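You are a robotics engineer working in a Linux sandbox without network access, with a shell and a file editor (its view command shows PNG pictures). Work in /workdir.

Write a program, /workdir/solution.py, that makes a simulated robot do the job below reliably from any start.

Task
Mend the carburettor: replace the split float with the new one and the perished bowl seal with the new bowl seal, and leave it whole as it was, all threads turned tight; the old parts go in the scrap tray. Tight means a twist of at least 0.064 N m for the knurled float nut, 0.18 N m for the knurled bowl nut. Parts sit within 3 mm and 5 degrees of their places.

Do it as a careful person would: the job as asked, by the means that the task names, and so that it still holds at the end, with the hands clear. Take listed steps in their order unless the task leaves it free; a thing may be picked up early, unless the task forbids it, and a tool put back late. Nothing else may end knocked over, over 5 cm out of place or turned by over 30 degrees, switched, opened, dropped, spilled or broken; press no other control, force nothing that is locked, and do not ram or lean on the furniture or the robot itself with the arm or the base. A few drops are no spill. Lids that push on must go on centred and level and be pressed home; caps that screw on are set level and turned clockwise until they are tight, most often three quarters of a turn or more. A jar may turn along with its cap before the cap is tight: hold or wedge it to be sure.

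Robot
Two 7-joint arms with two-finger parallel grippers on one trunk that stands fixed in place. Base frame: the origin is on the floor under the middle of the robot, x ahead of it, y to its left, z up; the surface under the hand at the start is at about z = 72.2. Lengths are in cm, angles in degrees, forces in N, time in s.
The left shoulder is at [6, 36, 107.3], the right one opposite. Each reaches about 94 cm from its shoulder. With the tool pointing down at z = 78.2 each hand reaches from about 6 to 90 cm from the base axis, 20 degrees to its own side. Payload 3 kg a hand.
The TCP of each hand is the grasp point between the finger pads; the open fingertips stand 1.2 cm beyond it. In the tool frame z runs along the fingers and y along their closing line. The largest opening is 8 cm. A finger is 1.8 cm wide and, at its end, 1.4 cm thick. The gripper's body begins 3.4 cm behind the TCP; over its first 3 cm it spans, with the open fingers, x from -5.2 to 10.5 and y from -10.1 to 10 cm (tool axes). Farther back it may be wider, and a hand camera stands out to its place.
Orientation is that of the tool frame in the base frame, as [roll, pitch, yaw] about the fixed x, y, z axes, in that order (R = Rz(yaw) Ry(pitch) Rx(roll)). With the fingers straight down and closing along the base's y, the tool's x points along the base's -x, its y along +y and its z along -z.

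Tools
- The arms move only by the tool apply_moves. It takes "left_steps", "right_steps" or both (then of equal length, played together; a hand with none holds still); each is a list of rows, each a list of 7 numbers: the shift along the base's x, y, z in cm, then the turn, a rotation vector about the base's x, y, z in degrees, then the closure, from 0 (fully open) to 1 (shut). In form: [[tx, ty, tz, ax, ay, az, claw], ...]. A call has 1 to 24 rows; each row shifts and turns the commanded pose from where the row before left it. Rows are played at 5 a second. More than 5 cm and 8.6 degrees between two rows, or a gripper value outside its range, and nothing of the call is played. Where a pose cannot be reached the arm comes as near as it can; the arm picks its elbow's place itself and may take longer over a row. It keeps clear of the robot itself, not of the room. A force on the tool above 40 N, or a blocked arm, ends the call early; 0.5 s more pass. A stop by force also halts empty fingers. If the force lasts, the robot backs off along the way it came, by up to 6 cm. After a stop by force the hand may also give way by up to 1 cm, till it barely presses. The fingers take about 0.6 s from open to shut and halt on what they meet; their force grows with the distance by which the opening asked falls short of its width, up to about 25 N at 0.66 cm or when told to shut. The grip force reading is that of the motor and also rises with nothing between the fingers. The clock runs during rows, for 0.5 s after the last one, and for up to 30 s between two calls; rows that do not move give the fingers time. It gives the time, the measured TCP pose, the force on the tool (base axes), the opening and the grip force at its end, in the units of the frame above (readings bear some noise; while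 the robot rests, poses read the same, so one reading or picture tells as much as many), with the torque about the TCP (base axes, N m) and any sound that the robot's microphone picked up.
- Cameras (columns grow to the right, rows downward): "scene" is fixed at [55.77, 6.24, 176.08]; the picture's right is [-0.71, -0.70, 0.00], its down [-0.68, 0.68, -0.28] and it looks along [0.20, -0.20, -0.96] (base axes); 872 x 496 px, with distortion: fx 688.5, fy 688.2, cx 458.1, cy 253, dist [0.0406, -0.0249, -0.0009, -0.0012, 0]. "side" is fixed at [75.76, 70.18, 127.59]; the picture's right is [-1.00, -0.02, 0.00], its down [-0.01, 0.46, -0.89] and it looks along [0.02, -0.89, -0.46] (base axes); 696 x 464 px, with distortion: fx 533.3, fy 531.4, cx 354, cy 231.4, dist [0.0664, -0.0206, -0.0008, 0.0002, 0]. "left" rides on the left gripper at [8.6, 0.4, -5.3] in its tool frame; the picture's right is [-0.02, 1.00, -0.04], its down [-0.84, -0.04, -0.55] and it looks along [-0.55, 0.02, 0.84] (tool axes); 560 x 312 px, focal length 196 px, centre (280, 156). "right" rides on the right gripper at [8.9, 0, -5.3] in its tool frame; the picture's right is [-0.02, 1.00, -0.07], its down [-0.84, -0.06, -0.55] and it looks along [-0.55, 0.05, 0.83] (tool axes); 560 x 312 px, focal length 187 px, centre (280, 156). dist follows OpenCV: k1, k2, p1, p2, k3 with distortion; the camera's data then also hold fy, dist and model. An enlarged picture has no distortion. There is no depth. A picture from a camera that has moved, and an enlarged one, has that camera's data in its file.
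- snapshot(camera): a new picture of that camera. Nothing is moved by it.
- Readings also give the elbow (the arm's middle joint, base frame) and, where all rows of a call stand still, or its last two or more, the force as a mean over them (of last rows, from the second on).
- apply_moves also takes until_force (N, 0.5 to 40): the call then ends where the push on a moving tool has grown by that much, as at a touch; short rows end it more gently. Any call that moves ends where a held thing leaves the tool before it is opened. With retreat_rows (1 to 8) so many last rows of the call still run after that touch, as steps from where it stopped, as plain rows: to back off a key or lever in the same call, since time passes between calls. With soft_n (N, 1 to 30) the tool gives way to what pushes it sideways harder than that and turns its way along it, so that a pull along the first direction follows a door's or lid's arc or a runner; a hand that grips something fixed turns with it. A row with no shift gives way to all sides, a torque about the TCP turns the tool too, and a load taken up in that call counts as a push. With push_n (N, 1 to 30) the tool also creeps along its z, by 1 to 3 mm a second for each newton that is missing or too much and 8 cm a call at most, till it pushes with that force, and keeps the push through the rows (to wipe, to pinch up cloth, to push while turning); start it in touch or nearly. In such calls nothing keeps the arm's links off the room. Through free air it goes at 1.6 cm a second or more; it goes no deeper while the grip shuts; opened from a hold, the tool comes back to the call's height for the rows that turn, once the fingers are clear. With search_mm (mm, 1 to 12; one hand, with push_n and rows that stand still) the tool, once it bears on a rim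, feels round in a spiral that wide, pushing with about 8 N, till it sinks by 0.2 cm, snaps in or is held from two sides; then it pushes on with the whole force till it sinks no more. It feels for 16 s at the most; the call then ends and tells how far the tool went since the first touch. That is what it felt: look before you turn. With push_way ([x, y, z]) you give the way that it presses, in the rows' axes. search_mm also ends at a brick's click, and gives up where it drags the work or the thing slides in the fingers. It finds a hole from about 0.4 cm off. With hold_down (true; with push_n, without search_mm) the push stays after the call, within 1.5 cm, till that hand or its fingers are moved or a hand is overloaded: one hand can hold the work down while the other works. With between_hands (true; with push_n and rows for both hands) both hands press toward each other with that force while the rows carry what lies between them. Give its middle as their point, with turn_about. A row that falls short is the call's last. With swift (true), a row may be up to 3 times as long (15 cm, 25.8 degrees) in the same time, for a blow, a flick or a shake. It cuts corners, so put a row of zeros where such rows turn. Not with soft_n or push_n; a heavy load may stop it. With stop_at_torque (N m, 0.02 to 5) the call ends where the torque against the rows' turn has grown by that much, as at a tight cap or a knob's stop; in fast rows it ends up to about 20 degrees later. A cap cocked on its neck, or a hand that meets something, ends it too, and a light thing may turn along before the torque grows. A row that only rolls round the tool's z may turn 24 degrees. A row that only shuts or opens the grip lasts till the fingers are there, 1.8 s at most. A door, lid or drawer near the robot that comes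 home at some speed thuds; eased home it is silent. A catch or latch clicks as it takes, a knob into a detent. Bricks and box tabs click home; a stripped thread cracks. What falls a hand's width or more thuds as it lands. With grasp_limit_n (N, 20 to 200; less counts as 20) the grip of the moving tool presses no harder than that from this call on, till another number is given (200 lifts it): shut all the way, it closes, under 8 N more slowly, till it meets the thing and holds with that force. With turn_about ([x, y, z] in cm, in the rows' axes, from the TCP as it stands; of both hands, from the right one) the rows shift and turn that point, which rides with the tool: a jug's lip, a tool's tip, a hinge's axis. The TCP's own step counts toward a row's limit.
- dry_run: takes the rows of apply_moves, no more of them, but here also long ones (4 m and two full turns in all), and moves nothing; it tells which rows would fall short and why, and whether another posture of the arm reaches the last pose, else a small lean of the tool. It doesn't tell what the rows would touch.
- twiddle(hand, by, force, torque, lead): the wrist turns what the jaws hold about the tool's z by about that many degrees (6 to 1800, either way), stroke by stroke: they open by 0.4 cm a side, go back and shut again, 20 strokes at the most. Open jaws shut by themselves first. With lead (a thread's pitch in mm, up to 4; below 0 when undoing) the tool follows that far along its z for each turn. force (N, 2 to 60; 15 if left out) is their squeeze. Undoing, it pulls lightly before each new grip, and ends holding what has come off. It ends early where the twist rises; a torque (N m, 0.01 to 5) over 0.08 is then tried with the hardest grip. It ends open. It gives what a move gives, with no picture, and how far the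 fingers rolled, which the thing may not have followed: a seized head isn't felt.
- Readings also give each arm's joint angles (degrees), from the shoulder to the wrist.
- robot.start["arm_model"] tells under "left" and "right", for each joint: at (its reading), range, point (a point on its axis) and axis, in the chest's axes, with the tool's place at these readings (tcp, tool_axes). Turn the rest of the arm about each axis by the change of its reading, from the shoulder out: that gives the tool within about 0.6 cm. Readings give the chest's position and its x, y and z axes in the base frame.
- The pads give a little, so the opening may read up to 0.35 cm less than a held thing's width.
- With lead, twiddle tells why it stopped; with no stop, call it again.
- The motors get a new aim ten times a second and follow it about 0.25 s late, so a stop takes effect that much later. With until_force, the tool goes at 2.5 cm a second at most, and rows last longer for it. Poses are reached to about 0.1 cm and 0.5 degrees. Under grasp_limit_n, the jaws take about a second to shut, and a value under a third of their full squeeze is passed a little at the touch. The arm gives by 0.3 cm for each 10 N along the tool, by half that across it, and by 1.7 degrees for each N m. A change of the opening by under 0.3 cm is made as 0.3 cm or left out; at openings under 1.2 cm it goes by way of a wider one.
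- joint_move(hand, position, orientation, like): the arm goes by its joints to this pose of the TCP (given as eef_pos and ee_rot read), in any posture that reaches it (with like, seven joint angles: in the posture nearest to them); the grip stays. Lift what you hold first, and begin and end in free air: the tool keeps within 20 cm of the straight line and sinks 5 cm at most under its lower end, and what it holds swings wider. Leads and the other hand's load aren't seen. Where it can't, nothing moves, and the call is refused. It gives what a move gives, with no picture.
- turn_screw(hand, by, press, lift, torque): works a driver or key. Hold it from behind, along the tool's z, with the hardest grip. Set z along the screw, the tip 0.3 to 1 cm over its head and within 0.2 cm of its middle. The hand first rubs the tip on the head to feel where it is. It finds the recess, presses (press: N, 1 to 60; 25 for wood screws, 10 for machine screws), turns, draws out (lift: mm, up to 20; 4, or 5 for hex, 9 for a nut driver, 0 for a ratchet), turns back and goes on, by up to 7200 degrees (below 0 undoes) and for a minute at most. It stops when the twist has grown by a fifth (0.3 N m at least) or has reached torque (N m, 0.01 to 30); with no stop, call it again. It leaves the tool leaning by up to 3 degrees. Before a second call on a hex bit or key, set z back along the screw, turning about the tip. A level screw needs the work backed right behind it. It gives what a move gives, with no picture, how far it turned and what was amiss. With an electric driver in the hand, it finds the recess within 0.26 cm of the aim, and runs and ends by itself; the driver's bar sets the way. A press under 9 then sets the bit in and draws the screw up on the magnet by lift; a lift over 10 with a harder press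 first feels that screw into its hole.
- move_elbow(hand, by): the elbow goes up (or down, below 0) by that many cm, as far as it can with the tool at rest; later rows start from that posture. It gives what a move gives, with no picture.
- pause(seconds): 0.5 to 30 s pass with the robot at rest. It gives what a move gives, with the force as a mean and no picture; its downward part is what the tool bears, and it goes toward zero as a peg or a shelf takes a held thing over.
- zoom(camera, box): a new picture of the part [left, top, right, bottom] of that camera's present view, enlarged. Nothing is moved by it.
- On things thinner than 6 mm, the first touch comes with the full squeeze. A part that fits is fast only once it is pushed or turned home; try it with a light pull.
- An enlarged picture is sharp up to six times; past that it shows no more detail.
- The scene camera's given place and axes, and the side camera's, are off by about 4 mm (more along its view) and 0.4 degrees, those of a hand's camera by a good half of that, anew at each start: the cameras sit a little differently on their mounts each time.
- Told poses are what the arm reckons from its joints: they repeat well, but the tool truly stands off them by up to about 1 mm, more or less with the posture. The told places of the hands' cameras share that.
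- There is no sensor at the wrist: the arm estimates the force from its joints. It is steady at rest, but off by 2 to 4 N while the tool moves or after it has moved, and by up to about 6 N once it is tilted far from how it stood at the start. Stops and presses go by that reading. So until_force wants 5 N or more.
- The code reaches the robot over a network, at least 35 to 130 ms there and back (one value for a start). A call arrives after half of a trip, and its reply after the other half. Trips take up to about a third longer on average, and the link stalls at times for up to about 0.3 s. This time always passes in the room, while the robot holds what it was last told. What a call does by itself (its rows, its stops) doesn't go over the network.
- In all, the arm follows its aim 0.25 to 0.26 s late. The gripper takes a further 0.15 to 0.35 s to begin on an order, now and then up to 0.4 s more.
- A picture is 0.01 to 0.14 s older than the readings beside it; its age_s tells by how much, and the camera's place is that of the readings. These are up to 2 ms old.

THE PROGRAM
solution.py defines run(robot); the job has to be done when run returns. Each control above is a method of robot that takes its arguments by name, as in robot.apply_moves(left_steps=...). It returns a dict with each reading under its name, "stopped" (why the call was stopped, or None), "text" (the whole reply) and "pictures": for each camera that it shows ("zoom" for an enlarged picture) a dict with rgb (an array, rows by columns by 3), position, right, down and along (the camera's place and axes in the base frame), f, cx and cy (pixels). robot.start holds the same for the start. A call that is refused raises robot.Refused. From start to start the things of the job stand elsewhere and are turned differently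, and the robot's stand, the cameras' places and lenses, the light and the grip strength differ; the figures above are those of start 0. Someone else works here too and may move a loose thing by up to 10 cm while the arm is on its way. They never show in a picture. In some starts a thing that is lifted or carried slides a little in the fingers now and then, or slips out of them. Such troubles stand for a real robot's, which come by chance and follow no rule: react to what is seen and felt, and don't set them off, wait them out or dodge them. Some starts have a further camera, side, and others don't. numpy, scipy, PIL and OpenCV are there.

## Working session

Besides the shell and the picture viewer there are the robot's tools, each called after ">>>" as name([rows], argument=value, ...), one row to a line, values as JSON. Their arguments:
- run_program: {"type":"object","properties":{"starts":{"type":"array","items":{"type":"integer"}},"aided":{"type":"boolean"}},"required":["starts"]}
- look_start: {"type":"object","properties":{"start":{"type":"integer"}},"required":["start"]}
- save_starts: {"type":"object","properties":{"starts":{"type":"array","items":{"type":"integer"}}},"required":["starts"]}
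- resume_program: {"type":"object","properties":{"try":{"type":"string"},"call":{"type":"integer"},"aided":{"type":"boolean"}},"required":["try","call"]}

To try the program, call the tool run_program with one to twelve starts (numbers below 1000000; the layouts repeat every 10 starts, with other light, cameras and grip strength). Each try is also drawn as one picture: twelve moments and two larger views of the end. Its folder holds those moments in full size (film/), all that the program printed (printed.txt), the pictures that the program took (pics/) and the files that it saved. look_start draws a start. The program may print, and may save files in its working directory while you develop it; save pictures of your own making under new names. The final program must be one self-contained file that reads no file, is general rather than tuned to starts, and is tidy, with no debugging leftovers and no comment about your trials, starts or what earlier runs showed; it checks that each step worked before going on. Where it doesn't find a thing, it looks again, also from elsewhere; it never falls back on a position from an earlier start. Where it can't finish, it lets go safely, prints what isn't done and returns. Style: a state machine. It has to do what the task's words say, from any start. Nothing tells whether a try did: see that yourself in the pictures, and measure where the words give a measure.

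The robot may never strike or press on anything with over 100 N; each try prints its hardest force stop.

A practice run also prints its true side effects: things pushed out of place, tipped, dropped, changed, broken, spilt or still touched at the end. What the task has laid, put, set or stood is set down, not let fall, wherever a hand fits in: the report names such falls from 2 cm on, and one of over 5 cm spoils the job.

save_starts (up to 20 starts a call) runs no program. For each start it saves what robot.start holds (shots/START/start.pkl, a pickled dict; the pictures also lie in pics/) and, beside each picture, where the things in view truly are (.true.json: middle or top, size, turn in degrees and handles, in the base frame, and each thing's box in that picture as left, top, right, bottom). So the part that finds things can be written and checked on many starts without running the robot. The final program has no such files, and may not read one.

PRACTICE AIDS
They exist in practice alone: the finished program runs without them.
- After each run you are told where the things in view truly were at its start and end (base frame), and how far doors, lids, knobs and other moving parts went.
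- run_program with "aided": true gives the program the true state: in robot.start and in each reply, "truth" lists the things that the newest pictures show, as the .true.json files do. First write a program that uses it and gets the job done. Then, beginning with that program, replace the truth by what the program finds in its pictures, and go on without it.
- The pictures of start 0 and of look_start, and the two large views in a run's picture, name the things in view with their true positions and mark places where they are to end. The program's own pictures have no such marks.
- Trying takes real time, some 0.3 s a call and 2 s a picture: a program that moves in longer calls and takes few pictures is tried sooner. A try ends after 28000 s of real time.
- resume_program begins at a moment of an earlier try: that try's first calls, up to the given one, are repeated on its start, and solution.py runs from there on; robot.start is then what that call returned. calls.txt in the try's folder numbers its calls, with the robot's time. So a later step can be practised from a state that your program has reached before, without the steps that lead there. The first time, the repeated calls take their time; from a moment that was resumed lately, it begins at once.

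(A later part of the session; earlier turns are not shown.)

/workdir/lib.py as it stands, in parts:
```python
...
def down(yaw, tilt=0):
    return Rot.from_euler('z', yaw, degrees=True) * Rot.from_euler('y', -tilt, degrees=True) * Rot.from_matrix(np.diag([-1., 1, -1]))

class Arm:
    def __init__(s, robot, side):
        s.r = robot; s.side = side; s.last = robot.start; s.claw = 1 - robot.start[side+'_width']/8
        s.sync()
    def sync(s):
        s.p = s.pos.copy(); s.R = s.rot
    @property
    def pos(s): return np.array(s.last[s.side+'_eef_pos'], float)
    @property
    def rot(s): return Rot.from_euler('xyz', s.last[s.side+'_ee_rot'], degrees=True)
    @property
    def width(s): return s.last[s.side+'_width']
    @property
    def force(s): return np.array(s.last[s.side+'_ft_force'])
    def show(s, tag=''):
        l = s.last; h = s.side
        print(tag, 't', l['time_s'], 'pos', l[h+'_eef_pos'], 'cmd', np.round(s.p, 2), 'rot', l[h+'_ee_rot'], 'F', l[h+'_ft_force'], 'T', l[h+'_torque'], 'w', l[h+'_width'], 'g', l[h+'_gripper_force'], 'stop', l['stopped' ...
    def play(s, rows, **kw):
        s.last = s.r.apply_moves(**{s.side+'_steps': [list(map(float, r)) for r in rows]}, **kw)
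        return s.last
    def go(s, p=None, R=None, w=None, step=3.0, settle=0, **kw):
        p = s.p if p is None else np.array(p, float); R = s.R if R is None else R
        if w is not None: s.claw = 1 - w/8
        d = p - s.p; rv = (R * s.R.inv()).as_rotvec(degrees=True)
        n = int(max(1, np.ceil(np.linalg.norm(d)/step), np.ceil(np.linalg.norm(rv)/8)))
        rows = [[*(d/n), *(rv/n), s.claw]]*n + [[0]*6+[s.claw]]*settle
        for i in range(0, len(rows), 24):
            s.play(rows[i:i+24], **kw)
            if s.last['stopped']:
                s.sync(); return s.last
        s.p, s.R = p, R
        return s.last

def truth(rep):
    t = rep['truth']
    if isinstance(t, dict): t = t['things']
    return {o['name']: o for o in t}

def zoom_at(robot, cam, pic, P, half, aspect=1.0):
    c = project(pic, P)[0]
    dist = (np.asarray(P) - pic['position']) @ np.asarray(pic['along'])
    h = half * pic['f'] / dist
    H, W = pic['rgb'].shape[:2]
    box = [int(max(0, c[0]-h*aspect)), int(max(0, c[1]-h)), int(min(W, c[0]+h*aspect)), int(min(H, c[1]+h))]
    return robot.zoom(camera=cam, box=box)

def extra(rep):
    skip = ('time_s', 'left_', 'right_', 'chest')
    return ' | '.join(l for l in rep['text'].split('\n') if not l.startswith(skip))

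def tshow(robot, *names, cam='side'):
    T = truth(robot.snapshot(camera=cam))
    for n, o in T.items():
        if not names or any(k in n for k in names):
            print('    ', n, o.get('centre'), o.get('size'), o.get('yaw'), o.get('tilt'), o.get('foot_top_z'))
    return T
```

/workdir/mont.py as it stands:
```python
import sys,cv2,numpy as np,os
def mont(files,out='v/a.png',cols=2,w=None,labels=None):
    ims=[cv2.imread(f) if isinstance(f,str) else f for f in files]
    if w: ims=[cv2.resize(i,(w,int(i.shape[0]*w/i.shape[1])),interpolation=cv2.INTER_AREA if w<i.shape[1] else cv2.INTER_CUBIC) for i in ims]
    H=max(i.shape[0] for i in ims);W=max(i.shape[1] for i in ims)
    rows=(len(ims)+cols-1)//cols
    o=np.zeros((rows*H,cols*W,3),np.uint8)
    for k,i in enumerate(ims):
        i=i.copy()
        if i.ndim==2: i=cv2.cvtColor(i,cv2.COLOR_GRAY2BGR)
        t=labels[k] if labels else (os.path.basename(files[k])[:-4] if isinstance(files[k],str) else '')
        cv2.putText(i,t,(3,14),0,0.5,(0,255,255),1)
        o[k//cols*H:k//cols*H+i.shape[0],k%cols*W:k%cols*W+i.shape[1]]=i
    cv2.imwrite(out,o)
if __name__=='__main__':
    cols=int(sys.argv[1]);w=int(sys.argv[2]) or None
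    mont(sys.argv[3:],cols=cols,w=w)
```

View /workdir/v/a.png

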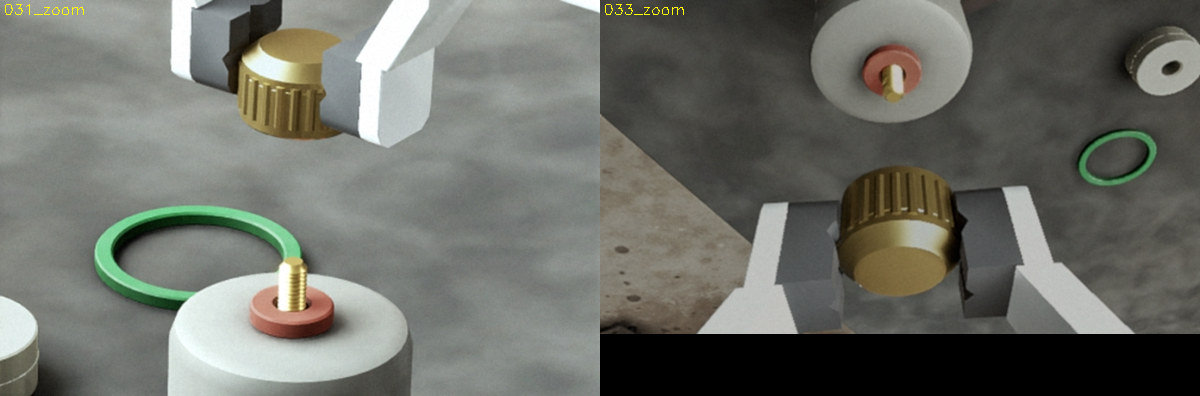

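```bash
cd /workdir && cat >> lib.py <<'EOF'

def grip(a, w=0, **kw):
    a.claw = 1 - w/8
    a.play([[0]*6+[a.claw]], **kw); a.show('grip')

def hz(robot, a, P, half):
    r = robot.snapshot(camera=a.side)
    return zoom_at(robot, a.side, r['pictures'][a.side], P, half)
EOF
cat > e4.py <<'EOF'
def run(robot):
    r = robot.snapshot(camera='side'); P = r['pictures']; T = truth(r)
    c = np.array([71.2, -14.62, 0]); tz = 72.2
    a = Arm(robot, 'right'); a.claw = 1
    a.go([60, -26, 89], down(0)); a.go([60, -26, tz+2.5]); a.show()
    a.go([60, -26, tz+1.0], step=0.2, until_force=5); a.show('set')
    tshow(robot, 'nut', cam='right')
    grip(a, 3.5)
    a.go([60, -26, 88]); a.go(c+[0,0,88]); a.go(c+[0,0,84.5], w=3.0)
    a.go(c+[0,0,83.3], step=0.1, until_force=5); a.show('touch bowl top')
    a.go(c+[0,0,82.6+1.2+0.1]); a.show()
    grip(a, 0)
    zoom_at(robot, 'side', P['side'], c+[0,0,83], 4)
    a.go(c+[0,0,87.5], step=1); a.show()
    hz(robot, a, a.p-[0,0,2], 4)
    tshow(robot, 'washer', cam='right')
    a.go([60, -18, 87.5]); a.go([60, -18, tz+2.0]);  a.go([60, -18, tz+0.8], step=0.1, until_force=5); a.show('set')
    grip(a, 3.0)
    tshow(robot, 'washer', cam='right')
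    a.go([60, -18, 88], w=8); a.go(c+[0,0,88]); a.go(c+[0,0,82.3]); grip(a, 0)
    a.go(c+[0,0,84], step=0.5); a.show()
    a.go(c+[0,0,90], step=1); a.show()
    zoom_at(robot, 'side', P['side'], c+[0,0,83], 6)
    hz(robot, a, a.p-[0,0,5], 7)
    tshow(robot)
    a.go([66, -32, 90]); a.go([66, -32, tz+4.5]); a.go([66, -32, tz+3], step=0.2, until_force=5); a.show('set')
    grip(a, 8)
    a.go([66, -32, 88]); a.go(c+[0,0,87]); 
    zoom_at(robot, 'side', P['side'], c+[0,0,81], 4)
    hz(robot, a, c+[0,0,81], 4)
    tshow(robot)
EOF
cat lib.py e4.py > solution.py
```

```text
(no output)
```

>>> resume_program(try="004_start0", call=22, aided=true)

```text
start 0: the program ran to its end; ended at 265 s after 42 calls; force stops 2, the hardest at 93 N; side effects: none; picture: runs/005_start0/film.png
truly, at the start (base frame, cm): new bowl seal middle [72.4, -37.3, 72.4], turned -91.0 degrees; new float middle [78.5, -31.0, 73.0], turned -96.0 degrees; float bowl middle [71.2, -14.6, 80.7], turned -105.0 degrees; knurled bowl nut middle [71.2, -14.6, 83.9], turned 50.0 degrees; perished bowl seal middle [71.2, -14.6, 78.6], turned -105.0 degrees; carb scrap top [88.2, 11.3, 72.6], turned -113.0 degrees
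truly, at the end (base frame, cm): new bowl seal middle [72.4, -37.3, 72.4], turned -91.0 degrees; new float middle [78.5, -31.0, 73.0], turned -96.0 degrees; float bowl middle [71.0, -15.7, 81.7], turned -109.0 degrees; fibre washer middle [59.8, -18.0, 72.4], turned -104.0 degrees; knurled bowl nut middle [61.8, -49.9, 73.4], turned 106.0 degrees; split float middle [71.2, -14.7, 80.1], turned -64.0 degrees; perished bowl seal middle [71.2, -14.6, 78.6], turned -105.0 degrees; carb scrap top [88.2, 11.3, 72.6], turned -113.0 degrees; scrap tray middle [88.2, 11.3, 73.3], turned -113.0 degrees; leaflet middle [104.8, -11.9, 85.1], turned -111.0 degrees
0.4] -104.0 0 [72.2, 72.6]
grip t 251.4 pos [71.2, -14.63, 82.24] cmd [ 71.2  -14.62  82.3 ] rot [178.5, -1.6, 82.8] F [0.0, 0.0, 0.5] T [0.06, 0.09, -0.09] w 5.01 g 25.2 stop None
 t 252.8 pos [71.25, -14.65, 84.0] cmd [ 71.2  -14.62  84.  ] rot [178.5, -1.6, 82.8] F [0.1, 0.3, -0.7] T [-0.05, 0.04, -0.11] w 5.01 g 25.2 stop None
 t 255.3 pos [71.21, -14.49, 89.96] cmd [ 71.2  -14.62  90.  ] rot [178.6, -1.6, 82.7] F [-0.3, 0.3, 0.7] T [-0.07, 0.02, -0.01] w 5.01 g 25.0 stop None
     new bowl seal [72.4, -37.3, 72.4] [5.3, 5.3, 0.4] -91.0 0 [72.2, 72.6]
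     new float [78.5, -31.0, 73.0] [3.9, 3.9, 1.5] -96.0 0 [72.2, 73.7]
     float bowl [71.2, -14.4, 88.5] [5.1, 5.1, 3.9] -104.0 0 [86.5, 90.4]
     fibre washer [59.8, -18.0, 72.4] [1.7, 1.7, 0.4] -104.0 0 [72.2, 72.6]
     knurled float nut [71.2, -14.6, 81.5] [1.9, 1.9, 1.0] -105.0 0 [81.0, 82.0]
     knurled bowl nut [61.8, -49.9, 73.4] [2.4, 2.4, 1.5] 106.0 90 [71.7, 75.1]
     split float [71.2, -14.6, 80.1] [3.9, 3.9, 1.5] -105.0 0 [79.3, 80.9]
     perished bowl seal [71.2, -14.6, 78.6] [5.3, 5.3, 0.4] -105.0 0 [78.4, 78.8]
     carb scrap None [15.2, 9.9] -113.0 None None
     leaflet [104.8, -11.9, 85.1] [41.0, 18.8, 25.9] -111.0 0 [72.2, 98.1]
     scrap tray [88.2, 11.3, 73.3] [15.7, 10.5, 2.2] -113.0 0 [72.2, 74.4]
set t 259.7 pos [71.05, -15.58, 81.08] cmd [ 71.05 -15.58  81.08] rot [178.2, -2.1, 82.3] F [-0.4, 1.0, 2.1] T [0.01, 0.11, 0.0] w 5.01 g 24.9 stop stopped in row 2 (right hand): the force on the tool changed by as much as was asked; the commanded pose now lies on the row's line, as far along as the tool got
grip t 260.8 pos [71.12, -15.67, 81.08] cmd [ 71.05 -15.58  81.08] rot [178.2, -2.0, 82.3] F [-1.3, 0.3, 0.2] T [0.0, 0.04, -0.06] w 8.0 g 0.1 stop None
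     new bowl seal [72.4, -37.3, 72.4] [5.3, 5.3, 0.4] -91.0 0 [72.2, 72.6]
     new float [78.5, -31.0, 73.0] [3.9, 3.9, 1.5] -96.0 0 [72.2, 73.7]
     float bowl [71.0, -15.7, 81.7] [5.1, 5.1, 3.9] -109.0 28 [78.6, 84.9]
     fibre washer [59.8, -18.0, 72.4] [1.7, 1.7, 0.4] -104.0 0 [72.2, 72.6]
     knurled bowl nut [61.8, -49.9, 73.4] [2.4, 2.4, 1.5] 106.0 90 [71.7, 75.1]
     split float [71.2, -14.7, 80.1] [3.9, 3.9, 1.5] -64.0 0 [79.3, 80.9]
     perished bowl seal [71.2, -14.6, 78.6] [5.3, 5.3, 0.4] -105.0 0 [78.4, 78.8]
     carb scrap None [15.2, 9.9] -113.0 None None
     scrap tray [88.2, 11.3, 73.3] [15.7, 10.5, 2.2] -113.0 0 [72.2, 74.4]
     leaflet [104.8, -11.9, 85.1] [41.0, 18.8, 25.9] -111.0 0 [72.2, 98.1]
```

```bash
cd /workdir; d=$(ls -d runs/* | tail -1); head -c 2600 $d/printed.txt; cat $d/calls.txt | tail -5; python3 mont.py 3 560 $(ls $d/pics/*zoom.png | tail -6)
```

```text
 t 224.6 pos [68.63, -17.38, 83.8] cmd [ 68.63 -17.38  83.8 ] rot [178.6, -1.7, 83.3] F [-1.7, -1.2, 6.3] T [-0.07, -0.07, -0.01] w 2.27 g 25.0 stop stopped in row 4 (right hand): the force on the tool passed its limit at 51 N (the readings are from after the stop); the commanded pose is now the measured one
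set t 225.7 pos [68.62, -17.38, 83.8] cmd [ 68.62 -17.38  83.8 ] rot [178.5, -1.8, 83.3] F [-1.4, -1.2, 2.5] T [-0.04, -0.05, 0.0] w 2.27 g 25.1 stop stopped in row 3 (right hand): the force on the tool changed by as much as was asked; the commanded pose now lies on the row's line, as far along as the tool got
     knurled bowl nut [68.6, -17.4, 83.1] [2.4, 2.4, 1.5] 128.0 3 [82.2, 83.9]
grip t 226.7 pos [68.6, -17.39, 83.79] cmd [ 68.62 -17.38  83.8 ] rot [178.4, -1.8, 83.3] F [-1.3, 0.3, 2.9] T [-0.16, -0.09, 0.01] w 3.46 g 0.0 stop None
touch bowl top t 235.5 pos [70.73, -15.2, 83.94] cmd [ 70.73 -15.2   83.94] rot [178.4, -1.6, 83.0] F [-1.4, -0.4, 0.5] T [-0.03, 0.02, -0.05] w 2.98 g 0.2 stop stopped in row 10 (right hand): the force on the tool changed by as much as was asked; the commanded pose now lies on the row's line, as far along as the tool got
 t 236.2 pos [71.04, -14.91, 83.96] cmd [ 71.2  -14.62  83.9 ] rot [178.5, -1.6, 83.0] F [0.5, -0.6, 0.4] T [-0.08, 0.14, -0.05] w 2.98 g 0.1 stop None
grip t 237.2 pos [71.03, -14.91, 83.96] cmd [ 71.2  -14.62  83.9 ] rot [178.5, -1.6, 83.0] F [0.5, -0.5, 0.2] T [-0.11, 0.13, -0.05] w 1.58 g 24.8 stop None
 t 238.6 pos [71.02, -14.91, 87.49] cmd [ 71.2  -14.62  87.5 ] rot [178.5, -1.6, 83.0] F [-1.4, 0.5, -1.4] T [-0.07, 0.08, -0.2] w 1.58 g 25.2 stop None
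     fibre washer [71.1, -14.6, 86.4] [1.7, 1.7, 0.4] -104.0 0 [86.2, 86.6]
set t 244.4 pos [59.76, -18.29, 73.51] cmd [ 59.76 -18.29  73.51] rot [178.5, -1.6, 83.0] F [0.4, 0.1, 1.8] T [-0.1, 0.11, 0.14] w 1.58 g 24.8 stop stopped in row 11 (right hand): the force on the tool changed by as much as was asked; the commanded pose now lies on the row's line, as far along as the tool got
grip t 245.6 pos [59.77, -18.29, 73.53] cmd [ 59.76 -18.29  73.51] rot [178.5, -1.6, 83.0] F [1.0, -0.1, 1.9] T [-0.1, 0.13, 0.12] w 2.98 g 0.1 stop None
     fibre washer [59.8, -18.0, 72.4] [1.7, 1.7, 0.4] -104.0 0 [72.2, 72.6]
grip t 251.4 pos [71.2, -14.63, 82.24] cmd [ 71.2  -14.62  82.3 ] rot [178.5, -1.6, 82.8] F [0.0, 0.0, 0.5] T [0.06, 0.09, -0.09] w 5.01 g 25.2 stop None
 t 252.8 pos [71.25, -14.65, 84.0] cmd [ 71.2  -14.62  84.  ] rot [178.5, -1.6, 82.8] F [0.1, 0.3, -0.7] T [-0.05, 0.04, -0.11] w 5.01 g 25.2 stop None
 t 255.3 pos [71.21, -14.49, 89.96]60 264.6 s apply_moves
61 264.7 s zoom
62 264.7 s snapshot
63 264.8 s zoom
64 264.9 s snapshot
```

View /workdir/v/a.png

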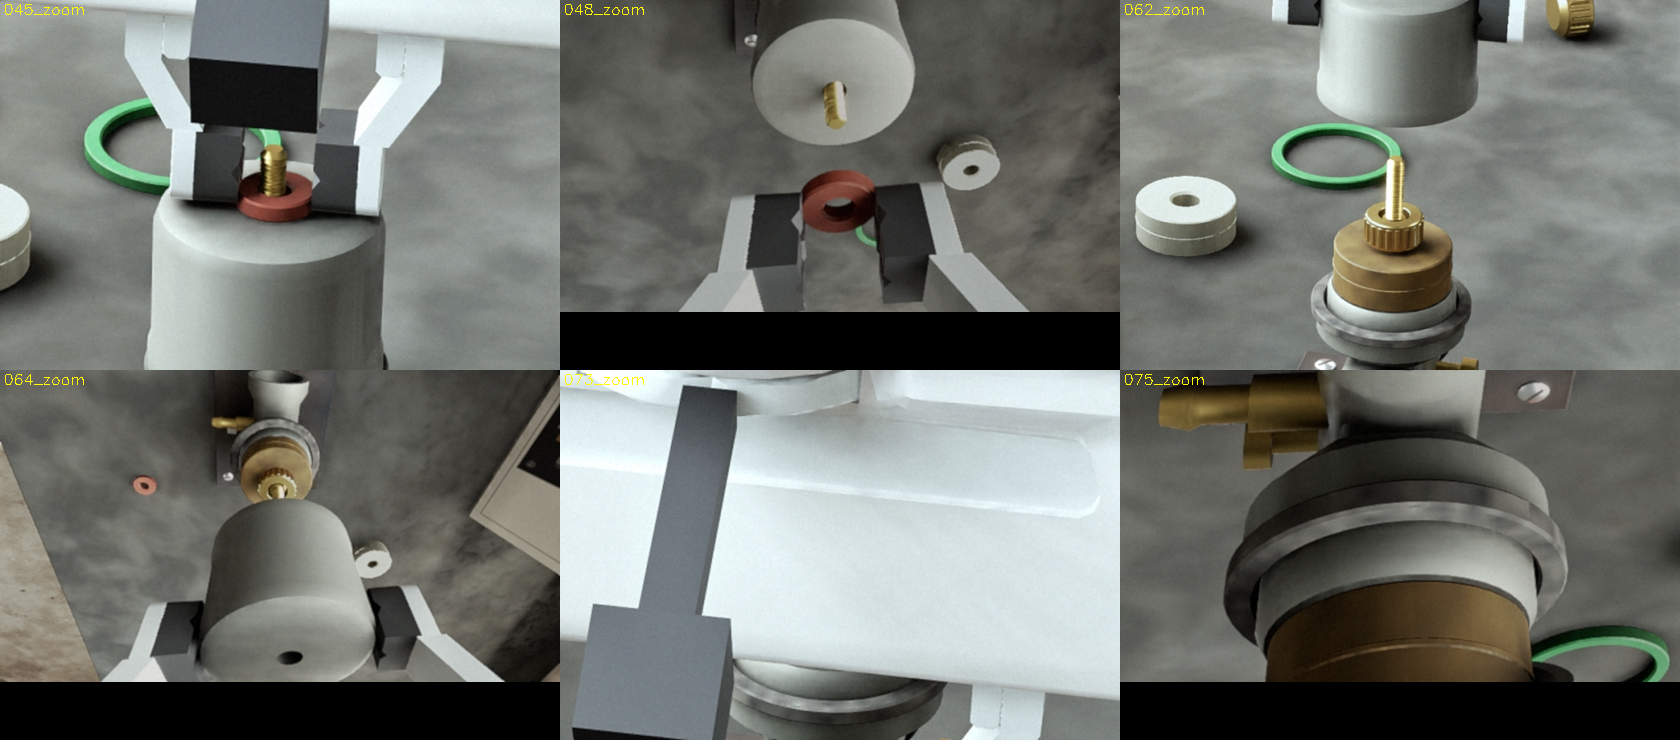

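```bash
cd /workdir && python3 - <<'EOF'
s=open('lib.py').read()
i=s.index('class Arm'); j=s.index('def truth')
new='''class Arm:
    def __init__(s, robot, side):
        s.r = robot; s.side = side; s.last = robot.pause(seconds=0.5)
        s.claw = 1 if s.last[side+'_gripper_force'] > 10 else 1 - s.last[side+'_width']/8
        s.sh = np.array([6, 36 if side == 'left' else -36.])
    @property
    def pos(s): return np.array(s.last[s.side+'_eef_pos'], float)
    @property
    def rot(s): return Rot.from_euler('xyz', s.last[s.side+'_ee_rot'], degrees=True)
    @property
    def width(s): return s.last[s.side+'_width']
    @property
    def force(s): return np.array(s.last[s.side+'_ft_force'])
    @property
    def yaw(s):
        y = s.rot.as_matrix()[:, 1]; a = np.degrees(np.arctan2(-y[0], y[1]))
        d = s.pos[:2] - s.sh; h = np.degrees(np.arctan2(d[1], d[0]))
        q7 = s.last[s.side+'_joint angles'][6]
        est = h - q7 if s.side == 'right' else h + q7
        return a + 360*round((est-a)/360)
    @property
    def tilt(s):
        z = (Rot.from_euler('z', -s.yaw, degrees=True)*s.rot).as_matrix()[:, 2]
        return np.degrees(np.arctan2(z[0], -z[2]))
    def show(s, tag=''):
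        l = s.last; h = s.side
        print(tag, 't', l['time_s'], 'p', l[h+'_eef_pos'], 'r', l[h+'_ee_rot'], 'q7', l[h+'_joint angles'][6], 'F', l[h+'_ft_force'], 'Tz', l[h+'_torque'][2], 'w', l[h+'_width'], 'g', l[h+'_gripper_force'], extra(l)[:150])
    def play(s, rows, **kw):
        s.last = s.r.apply_moves(**{s.side+'_steps': [list(map(float, r)) for r in rows]}, **kw)
        return s.last
    def go(s, p=None, yaw=None, tilt=0, w=None, step=3.0, settle=0, check=True, **kw):
        p = s.pos if p is None else np.array(p, float); y0, t0 = s.yaw, s.tilt
        yaw = y0 if yaw is None else yaw
        if w is not None: s.claw = 1 - w/8
        d = p - s.pos
        n = int(max(1, np.ceil(np.linalg.norm(d)/step), np.ceil(np.hypot(yaw-y0, tilt-t0)/7.5)))
        Rs = [s.rot] + [down(y0+(yaw-y0)*k/n, t0+(tilt-t0)*k/n) for k in range(1, n+1)]
        rows = [[*(d/n), *(b*a.inv()).as_rotvec(degrees=True), s.claw] for a, b in zip(Rs, Rs[1:])] + [[0]*6+[s.claw]]*settle
        for i in range(0, len(rows), 24):
            s.play(rows[i:i+24], **kw)
            if s.last['stopped']: break
        if check and 'until_force' not in kw and np.linalg.norm(s.pos-p) > 0.6:
            s.show('SHORT'); print(s.last['text']); raise RuntimeError('short')
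        return s.last

'''
s=s[:i]+new+s[j:]
s=s.replace("skip = ('time_s', 'left_', 'right_', 'chest')","skip = ('time_s', 'left_', 'right_', 'chest', 'right joints', 'left joints')")
open('lib.py','w').write(s)
EOF
cat > e4.py <<'EOF'
def run(robot):
    r = robot.snapshot(camera='side'); P = r['pictures']; T = truth(r)
    c = np.array([71.2, -14.62, 0]); tz = 72.2
    a = Arm(robot, 'right'); a.show()
    a.go([60, -26, 89], 0); a.go([60, -26, tz+2.5]); a.show()
    a.go([60, -26, tz+1.0], step=0.2, until_force=5); a.show('set')
    grip(a, 3.5)
    a.go([60, -26, 88]); a.go(c+[0,0,88]); a.go(c+[0,0,84.5], w=3.0)
    a.go(c+[0,0,83.3], step=0.1, until_force=5); a.show('touch bowl top')
    a.go(c+[0,0,82.6+1.2+0.1]); a.show()
    grip(a, 0)
    a.go(c+[0,0,87.5], step=1); a.show()
    a.go([60, -18, 87.5]); a.go([60, -18, tz+2.0]);  a.go([60, -18, tz+0.8], step=0.1, until_force=5); a.show('set')
    grip(a, 3.0)
    a.go([60, -18, 88], w=8); a.go(c+[0,0,88]); a.go(c+[0,0,82.3]); grip(a, 0)
    a.go(c+[0,0,84], step=0.5); a.show()
    a.go(c+[0,0,90], step=1); a.show()
    a.go([62, -36, 90]); a.go([62, -36, tz+4.5]); a.go([62, -36, tz+3], step=0.2, until_force=5); a.show('set')
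    grip(a, 8)
    a.go([62, -36, 88]); a.go(c+[0,0,87]); 
    zoom_at(robot, 'side', P['side'], c+[0,0,81], 4)
    hz(robot, a, c+[0,0,81], 4)
    tshow(robot, 'nut', 'washer', 'float')
    a.go(c+[0,0,82.3], w=3.2); a.show()
    for k in range(4):
        a.last = robot.twiddle(hand='right', by=-1080, force=25, lead=-1.0); a.show('tw')
        tshow(robot, 'float nut')
        if a.width < 2.2: break
    a.claw = 1
    a.go(c+[0,0,87], step=0.5); a.show()
    zoom_at(robot, 'side', P['side'], c+[0,0,83], 4)
    hz(robot, a, c+[0,0,84], 4)
    tshow(robot, 'float nut')
EOF
cat lib.py e4.py > solution.py
```

```text
(no output)
```

>>> resume_program(try="004_start0", call=22, aided=true)

```text
start 0: the program ran to its end; ended at 469 s after 46 calls; force stops 0; side effects: carb keeper is still touched; picture: runs/006_start0/film.png
truly, at the start (base frame, cm): new bowl seal middle [72.4, -37.3, 72.4], turned -91.0 degrees; new float middle [78.5, -31.0, 73.0], turned -96.0 degrees; float bowl middle [71.2, -14.6, 80.7], turned -105.0 degrees; knurled bowl nut middle [71.2, -14.6, 83.9], turned 50.0 degrees; perished bowl seal middle [71.2, -14.6, 78.6], turned -105.0 degrees; carb scrap top [88.2, 11.3, 72.6], turned -113.0 degrees
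truly, at the end (base frame, cm): new bowl seal middle [72.4, -37.3, 72.4], turned -91.0 degrees; new float middle [78.5, -31.0, 73.0], turned -96.0 degrees; float bowl middle [62.1, -36.1, 74.1], turned -104.0 degrees; fibre washer middle [60.0, -17.9, 72.4], turned -106.0 degrees; knurled float nut middle [71.2, -14.6, 86.1], turned -55.0 degrees; knurled bowl nut middle [60.1, -26.0, 73.0], turned -136.0 degrees; split float middle [71.2, -14.6, 80.1], turned -105.0 degrees; perished bowl seal middle [71.2, -14.6, 78.6], turned -105.0 degrees; carb scrap top [88.2, 11.3, 72.6], turned -113.0 degrees; leaflet middle [104.8, -11.9, 85.1], turned -111.0 degrees; scrap tray middle [88.2, 11.3, 73.3], turned -113.0 degrees
179.8] q7 24.6 F [-0.1, -0.5, 1.9] Tz 0.21 w 1.54 g 24.9 stopped in row 10 (right hand): the force on the tool changed by as much as was asked; the commanded pose now lies on the row's line, as far along as 
grip t 251.8 p [59.99, -17.93, 73.41] r [-179.8, -0.1, 179.8] q7 24.6 F [-0.1, -0.5, 1.7] Tz 0.2 w 3.02 g 0.0 
grip t 257.3 p [71.19, -14.6, 82.23] r [-179.8, 0.2, 179.8] q7 22.2 F [0.9, -0.2, 0.1] Tz -0.01 w 4.99 g 24.7 
 t 258.6 p [71.17, -14.62, 84.05] r [179.8, -0.1, 179.8] q7 21.7 F [0.2, -0.7, -2.6] Tz -0.13 w 4.99 g 25.4 
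 t 260.4 p [71.22, -14.58, 89.95] r [-179.8, 0.2, 179.8] q7 21.6 F [-1.0, -0.3, -1.6] Tz -0.07 w 4.99 g 25.3 
set t 266.4 p [62.1, -36.07, 75.68] r [179.9, 0.0, 179.9] q7 2.0 F [-1.4, 0.0, 0.8] Tz 0.02 w 4.99 g 24.9 stopped in row 8 (right hand): the force on the tool changed by as much as was asked; the commanded pose now lies on the row's line, as far along as t
grip t 267.6 p [62.11, -36.07, 75.68] r [179.9, 0.0, 179.9] q7 2.0 F [-1.4, 0.1, 0.7] Tz 0.02 w 8.0 g 0.0 
     new float [78.5, -31.0, 73.0] [3.9, 3.9, 1.5] -96.0 0 [72.2, 73.7]
     float bowl [62.1, -36.1, 74.1] [5.1, 5.1, 3.9] -104.0 0 [72.2, 76.1]
     fibre washer [60.0, -17.9, 72.4] [1.7, 1.7, 0.4] -106.0 0 [72.2, 72.6]
     knurled float nut [71.2, -14.6, 81.5] [1.9, 1.9, 1.0] -105.0 0 [81.0, 82.0]
     knurled bowl nut [60.1, -26.0, 73.0] [2.4, 2.4, 1.5] -136.0 0 [72.2, 73.7]
     split float [71.2, -14.6, 80.1] [3.9, 3.9, 1.5] -105.0 0 [79.3, 80.9]
 t 272.9 p [71.18, -14.62, 82.38] r [-179.7, 0.2, 179.9] q7 21.7 F [-1.3, -1.1, -0.2] Tz 0.08 w 3.22 g 0.1 
tw t 337.7 p [71.2, -14.64, 82.76] r [180.0, -0.2, 59.7] q7 -198.5 F [-0.3, 0.3, -0.1] Tz 0.09 w 2.86 g 0.1 fingers rolled: -960.0 | strokes: 6
     knurled float nut [71.2, -14.6, 81.9] [1.9, 1.9, 1.0] 134.0 0 [81.4, 82.3]
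tw t 409.9 p [71.2, -14.65, 83.1] r [-179.7, 0.0, 49.6] q7 -189.8 F [0.1, -1.0, -0.1] Tz -0.08 w 2.86 g 0.0 fingers rolled: -890.0 | strokes: 6
     knurled float nut [71.2, -14.6, 82.2] [1.9, 1.9, 1.0] -56.0 0 [81.7, 82.7]
tw t 466.4 p [71.22, -14.68, 83.96] r [179.7, 0.1, 50.1] q7 -190.3 F [-0.5, 0.1, -0.3] Tz -0.12 w 1.76 g 24.8 fingers rolled: -720.0 | strokes: 5 | stopped: it has come off its thread and is still held
     knurled float nut [71.2, -14.7, 83.0] [1.9, 1.9, 1.0] -55.0 0 [82.5, 83.5]
 t 468.4 p [71.21, -14.58, 87.05] r [-179.9, 0.0, 50.1] q7 -191.4 F [-0.9, -0.2, -0.4] Tz -0.19 w 1.76 g 24.9 
     knurled float nut [71.2, -14.6, 86.1] [1.9, 1.9, 1.0] -55.0 1 [85.6, 86.6]
```

```bash
cd /workdir; d=$(ls -d runs/* | tail -1); head -c 1500 $d/printed.txt; cat $d/calls.txt | tail -6; python3 mont.py 2 640 $(ls $d/pics/*zoom.png | tail -4)
```

```text
 t 222.6 p [71.12, -14.66, 88.75] r [-180.0, -1.2, 51.2] q7 -192.9 F [0.0, 0.5, -1.4] Tz -0.16 w 2.27 g 25.1 
 t 231.5 p [60.04, -25.97, 74.78] r [-179.8, 0.2, 179.8] q7 16.1 F [0.2, 0.8, 0.1] Tz 0.02 w 2.27 g 24.8 
set t 233.6 p [60.02, -25.98, 73.67] r [-179.8, 0.1, 179.8] q7 16.2 F [-0.6, 0.1, 0.5] Tz 0.03 w 2.27 g 25.1 stopped in row 8 (right hand): the force on the tool changed by as much as was asked; the commanded pose now lies on the row's line, as far along as t
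grip t 234.5 p [60.03, -25.99, 73.67] r [179.8, -0.3, 179.8] q7 15.6 F [0.1, -0.5, 0.6] Tz 0.03 w 3.47 g 0.0 
touch bowl top t 241.9 p [71.11, -14.59, 83.88] r [-179.8, 0.0, 179.8] q7 22.4 F [-0.7, 0.7, 0.9] Tz 0.16 w 2.98 g 0.0 stopped in row 10 (right hand): the force on the tool changed by as much as was asked; the commanded pose now lies on the row's line, as far along as 
 t 242.6 p [71.24, -14.7, 83.88] r [-179.8, 0.0, 179.8] q7 22.3 F [-0.3, 0.1, 0.8] Tz 0.09 w 2.98 g 0.0 
grip t 243.6 p [71.24, -14.71, 83.88] r [-179.8, 0.0, 179.8] q7 22.3 F [-0.3, 0.1, 0.8] Tz 0.08 w 1.54 g 25.4 
 t 244.9 p [71.22, -14.62, 87.53] r [179.9, 0.3, 179.8] q7 21.9 F [0.4, -0.9, -1.8] Tz -0.2 w 1.54 g 25.0 
set t 250.6 p [59.99, -17.93, 73.41] r [-179.8, -0.1, 179.8] q7 24.6 F [-0.1, -0.5, 1.9] Tz 0.21 w 1.54 g 24.9 stopped in row 10 (right hand): the force on the tool changed by as much as was asked; the commanded pose now lies on the row's line, as far along as 
grip t 251.8 p [59.99, -17.93, 73.41] r [-179.8, -0.1, 179.63 466.4 s snapshot
64 468.4 s apply_moves
65 468.4 s zoom
66 468.5 s snapshot
67 468.5 s zoom
68 468.6 s snapshot
```

View /workdir/v/a.png

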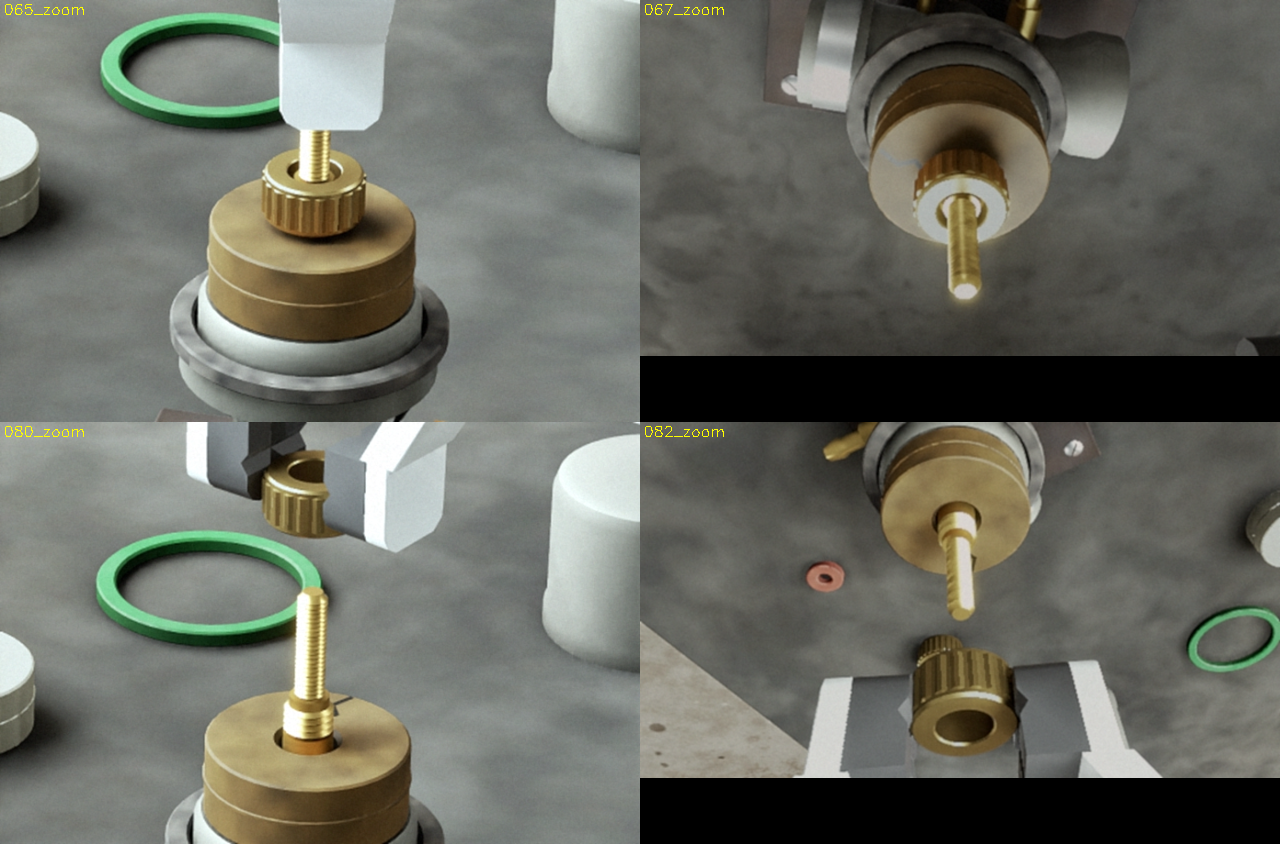

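```bash
cd /workdir && sed -i 's/extra(l)\[:150\]/extra(l)[:110]/' lib.py && cat > e5.py <<'EOF'
def run(robot):
    r = robot.snapshot(camera='side'); P = r['pictures']; T = truth(r)
    c = np.array([71.2, -14.62, 0]); tz = 72.2
    a = Arm(robot, 'right')
    a.go([60, -11, 88], 0); a.go([60, -11, tz+2.0])
    a.go([60, -11, tz+1.0], step=0.2, until_force=5); a.show('set')
    grip(a, 3.0)
    a.go([60, -11, 88], w=6); a.go(c+[0,0,88]); a.go(c+[0,0,81.2], step=1); grip(a, 0)
    zoom_at(robot, 'side', P['side'], c+[0,0,82], 4)
    a.go(c+[0,0,88], step=1); a.show()
    hz(robot, a, c+[0,0,84], 5)
    a.go([60, -3, 88]); a.go([60, -3, tz+3]); a.go([60, -3, tz+1.0], step=0.2, until_force=5); a.show('set'); grip(a, 6.5)
    a.go([60, -3, 88]); a.go(c+[0,0,88]);
    hz(robot, a, c+[0,0,81], 4)
    zoom_at(robot, 'side', P['side'], c+[0,0,81], 4)
    a.go(c+[0,0,81.5]); a.go(c+[0,0,79.6], step=0.2, until_force=5); a.show('at seal')
    for w in (5.6, 5.2, 4.9, 4.6):
        grip(a, w); hz(robot, a, c+[0,0,79], 3.5); tshow(robot, 'perished', cam='right')
    a.go(c+[0,0,88], step=1); a.show()
    hz(robot, a, a.pos+[0,0,-1], 3.5); tshow(robot, 'perished', cam='right')
    zoom_at(robot, 'side', P['side'], c+[0,0,82.5], 6)
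EOF
cat lib.py e5.py > solution.py
```

```text
(no output)
```

>>> resume_program(try="006_start0", call=64, aided=true)

```text
start 0: the program ran to its end; ended at 511 s after 47 calls; force stops 0; side effects: none; picture: runs/007_start0/film.png
truly, at the start (base frame, cm): new bowl seal middle [72.4, -37.3, 72.4], turned -91.0 degrees; new float middle [78.5, -31.0, 73.0], turned -96.0 degrees; float bowl middle [71.2, -14.6, 80.7], turned -105.0 degrees; knurled bowl nut middle [71.2, -14.6, 83.9], turned 50.0 degrees; perished bowl seal middle [71.2, -14.6, 78.6], turned -105.0 degrees; carb scrap top [88.2, 11.3, 72.6], turned -113.0 degrees
truly, at the end (base frame, cm): new bowl seal middle [72.4, -37.3, 72.4], turned -91.0 degrees; new float middle [78.5, -31.0, 73.0], turned -96.0 degrees; float bowl middle [62.1, -36.1, 74.1], turned -104.0 degrees; fibre washer middle [60.0, -17.9, 72.4], turned -106.0 degrees; knurled float nut middle [60.0, -11.0, 72.7], turned 75.0 degrees; knurled bowl nut middle [60.1, -26.0, 73.0], turned -136.0 degrees; split float middle [60.2, -3.0, 73.0], turned -105.0 degrees; perished bowl seal middle [71.2, -14.6, 78.6], turned -105.0 degrees; carb scrap top [88.2, 11.3, 72.6], turned -113.0 degrees; leaflet middle [104.8, -11.9, 85.1], turned -111.0 degrees; scrap tray middle [88.2, 11.3, 73.3], turned -113.0 degrees
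set t 479.9 p [59.99, -11.0, 73.64] r [-179.9, -0.1, -179.6] q7 28.7 F [-0.1, -1.4, 1.3] Tz 0.09 w 1.76 g 25.1 stopped in row 5 (right hand): the force on the tool changed by as much as was asked; the commanded pose now l
grip t 481.1 p [59.98, -10.99, 73.64] r [-179.9, -0.1, -179.6] q7 28.7 F [-0.2, -1.5, 1.3] Tz 0.1 w 2.96 g 0.0 
grip t 487.7 p [71.12, -14.65, 81.15] r [179.8, -0.1, -180.0] q7 20.2 F [-1.0, -0.6, 1.4] Tz 0.09 w 3.71 g 25.0 
 t 489.8 p [71.13, -14.65, 88.07] r [179.8, -0.1, -180.0] q7 19.9 F [-0.5, 0.1, -1.8] Tz -0.16 w 3.71 g 24.7 
set t 495.4 p [60.08, -3.01, 73.99] r [-179.8, 0.0, -179.9] q7 35.8 F [-0.8, -0.6, 0.6] Tz 0.08 w 3.71 g 25.2 stopped in row 8 (right hand): the force on the tool changed by as much as was asked; the commanded pose now l
grip t 497.0 p [60.03, -3.04, 73.98] r [-179.8, 0.0, -179.9] q7 35.8 F [-1.1, -0.2, 0.2] Tz 0.04 w 6.53 g 0.0 
at seal t 503.9 p [71.24, -14.66, 80.53] r [-179.8, 0.1, -179.9] q7 20.2 F [0.8, -0.5, 0.9] Tz 0.07 w 6.53 g 0.0 stopped in row 8 (right hand): the force on the tool changed by as much as was asked; the commanded pose now l
grip t 505.0 p [71.24, -14.66, 80.53] r [-179.8, 0.0, -179.9] q7 20.2 F [1.0, -0.5, 1.0] Tz 0.07 w 5.62 g 0.0 
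     perished bowl seal [71.2, -14.6, 78.6] [5.3, 5.3, 0.4] -105.0 0 [78.4, 78.8]
grip t 506.1 p [71.24, -14.66, 80.54] r [-179.8, 0.1, -179.9] q7 20.2 F [1.0, -0.5, 0.8] Tz 0.06 w 5.22 g 0.1 
     perished bowl seal [71.2, -14.6, 78.6] [5.3, 5.3, 0.4] -105.0 0 [78.4, 78.8]
grip t 507.5 p [71.24, -14.66, 80.54] r [-179.8, 0.1, -179.9] q7 20.2 F [0.9, -0.6, 0.8] Tz 0.05 w 4.93 g 0.0 
     perished bowl seal [71.2, -14.6, 78.6] [5.3, 5.3, 0.4] -105.0 0 [78.4, 78.8]
grip t 508.9 p [71.24, -14.66, 80.53] r [-179.8, 0.1, -179.9] q7 20.2 F [0.9, -0.5, 0.9] Tz 0.07 w 4.62 g 0.1 
     perished bowl seal [71.2, -14.6, 78.6] [5.3, 5.3, 0.4] -105.0 0 [78.4, 78.8]
 t 511.2 p [71.19, -14.57, 87.94] r [-179.8, 0.0, -179.9] q7 20.0 F [-0.3, -1.0, -0.7] Tz -0.07 w 4.62 g 0.1 
     perished bowl seal [71.2, -14.6, 78.6] [5.3, 5.3, 0.4] -105.0 0 [78.4, 78.8]
```

```bash
cd /workdir; d=$(ls -d runs/* | tail -1); head -c 600 $d/printed.txt; echo; cat $d/calls.txt | tail -36 | tr '\n' ';'; python3 mont.py 4 460 $(ls $d/pics/*zoom.png | tail -10)
```

```text
set t 479.9 p [59.99, -11.0, 73.64] r [-179.9, -0.1, -179.6] q7 28.7 F [-0.1, -1.4, 1.3] Tz 0.09 w 1.76 g 25.1 stopped in row 5 (right hand): the force on the tool changed by as much as was asked; the commanded pose now l
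grip t 481.1 p [59.98, -10.99, 73.64] r [-179.9, -0.1, -179.6] q7 28.7 F [-0.2, -1.5, 1.3] Tz 0.1 w 2.96 g 0.0 
grip t 487.7 p [71.12, -14.65, 81.15] r [179.8, -0.1, -180.0] q7 20.2 F [-1.0, -0.6, 1.4] Tz 0.09 w 3.71 g 25.0 
 t 489.8 p [71.13, -14.65, 88.07] r [179.8, -0.1, -180.0] q7 19.9 F [-0.5, 0.1, -1.8] Tz -0.16 w 3.71 g 24.7 
set t 495.4 p [60.08, -3.01, 73.99] r [-179
76 487.8 s zoom;77 489.8 s apply_moves;78 489.8 s snapshot;79 489.8 s zoom;80 491.6 s apply_moves;81 493.1 s apply_moves;82 495.4 s apply_moves;83 497.0 s apply_moves;84 498.5 s apply_moves;85 500.3 s apply_moves;86 500.3 s snapshot;87 500.4 s zoom;88 500.4 s zoom;89 501.7 s apply_moves;90 503.9 s apply_moves;91 505.0 s apply_moves;92 505.0 s snapshot;93 505.1 s zoom;94 505.1 s snapshot;95 506.1 s apply_moves;96 506.1 s snapshot;97 506.2 s zoom;98 506.2 s snapshot;99 507.5 s apply_moves;100 507.5 s snapshot;101 507.6 s zoom;102 507.6 s snapshot;103 508.9 s apply_moves;104 508.9 s snapshot;105 509.0 s zoom;106 509.0 s snapshot;107 511.2 s apply_moves;108 511.2 s snapshot;109 511.3 s zoom;110 511.3 s snapshot;111 511.4 s zoom;
```

View /workdir/v/a.png

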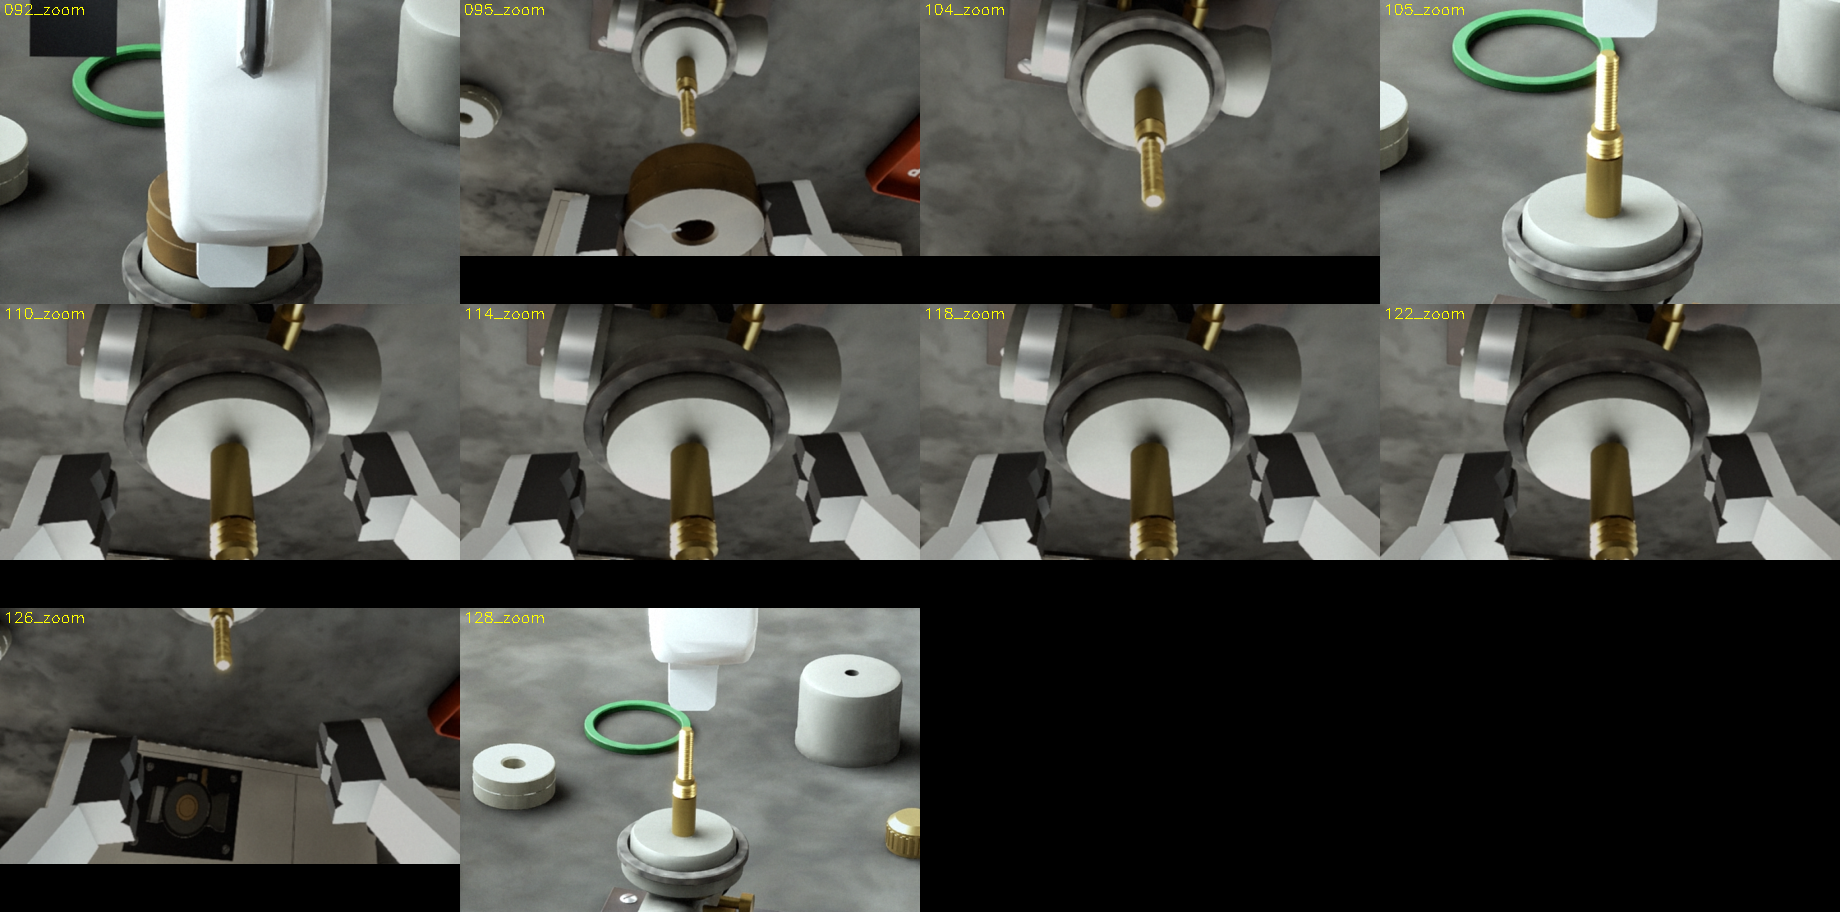

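```bash
cd /workdir && cat > e6.py <<'EOF'
def run(robot):
    r = robot.snapshot(camera='side'); P = r['pictures']; T = truth(r)
    c = np.array([71.2, -14.62, 0]); tz = 72.2
    a = Arm(robot, 'right')
    Y, TL = 190, -33
    R = down(Y, TL); off = -R.apply([0.2, 0, 0.7])
    a.go(c+[0,0,88]+off, Y, TL, w=7); a.show()
    a.go(c+[0,0,82]+off, Y, TL); a.go(c+[0,0,78.6]+off, Y, TL, step=0.2, until_force=5); a.show('at seal')
    zoom_at(robot, 'side', P['side'], c+[0,0,82.5], 7)
    for w in (5.6, 5.2, 4.9, 4.6):
        grip(a, w); hz(robot, a, c+[0,0,79], 3.5); tshow(robot, 'perished', cam='right')
    a.go(c+[0,0,87]+off, Y, TL, step=1); a.show()
    hz(robot, a, a.pos-off, 3.5); tshow(robot, 'perished', cam='right')
    zoom_at(robot, 'side', P['side'], c+[0,0,86.5], 7)
    for w in (4.2, 3.5, 0):
        grip(a, w); hz(robot, a, a.pos-off, 3.5); tshow(robot, 'perished', cam='right')
EOF
cat lib.py e6.py > solution.py
```

```text
(no output)
```

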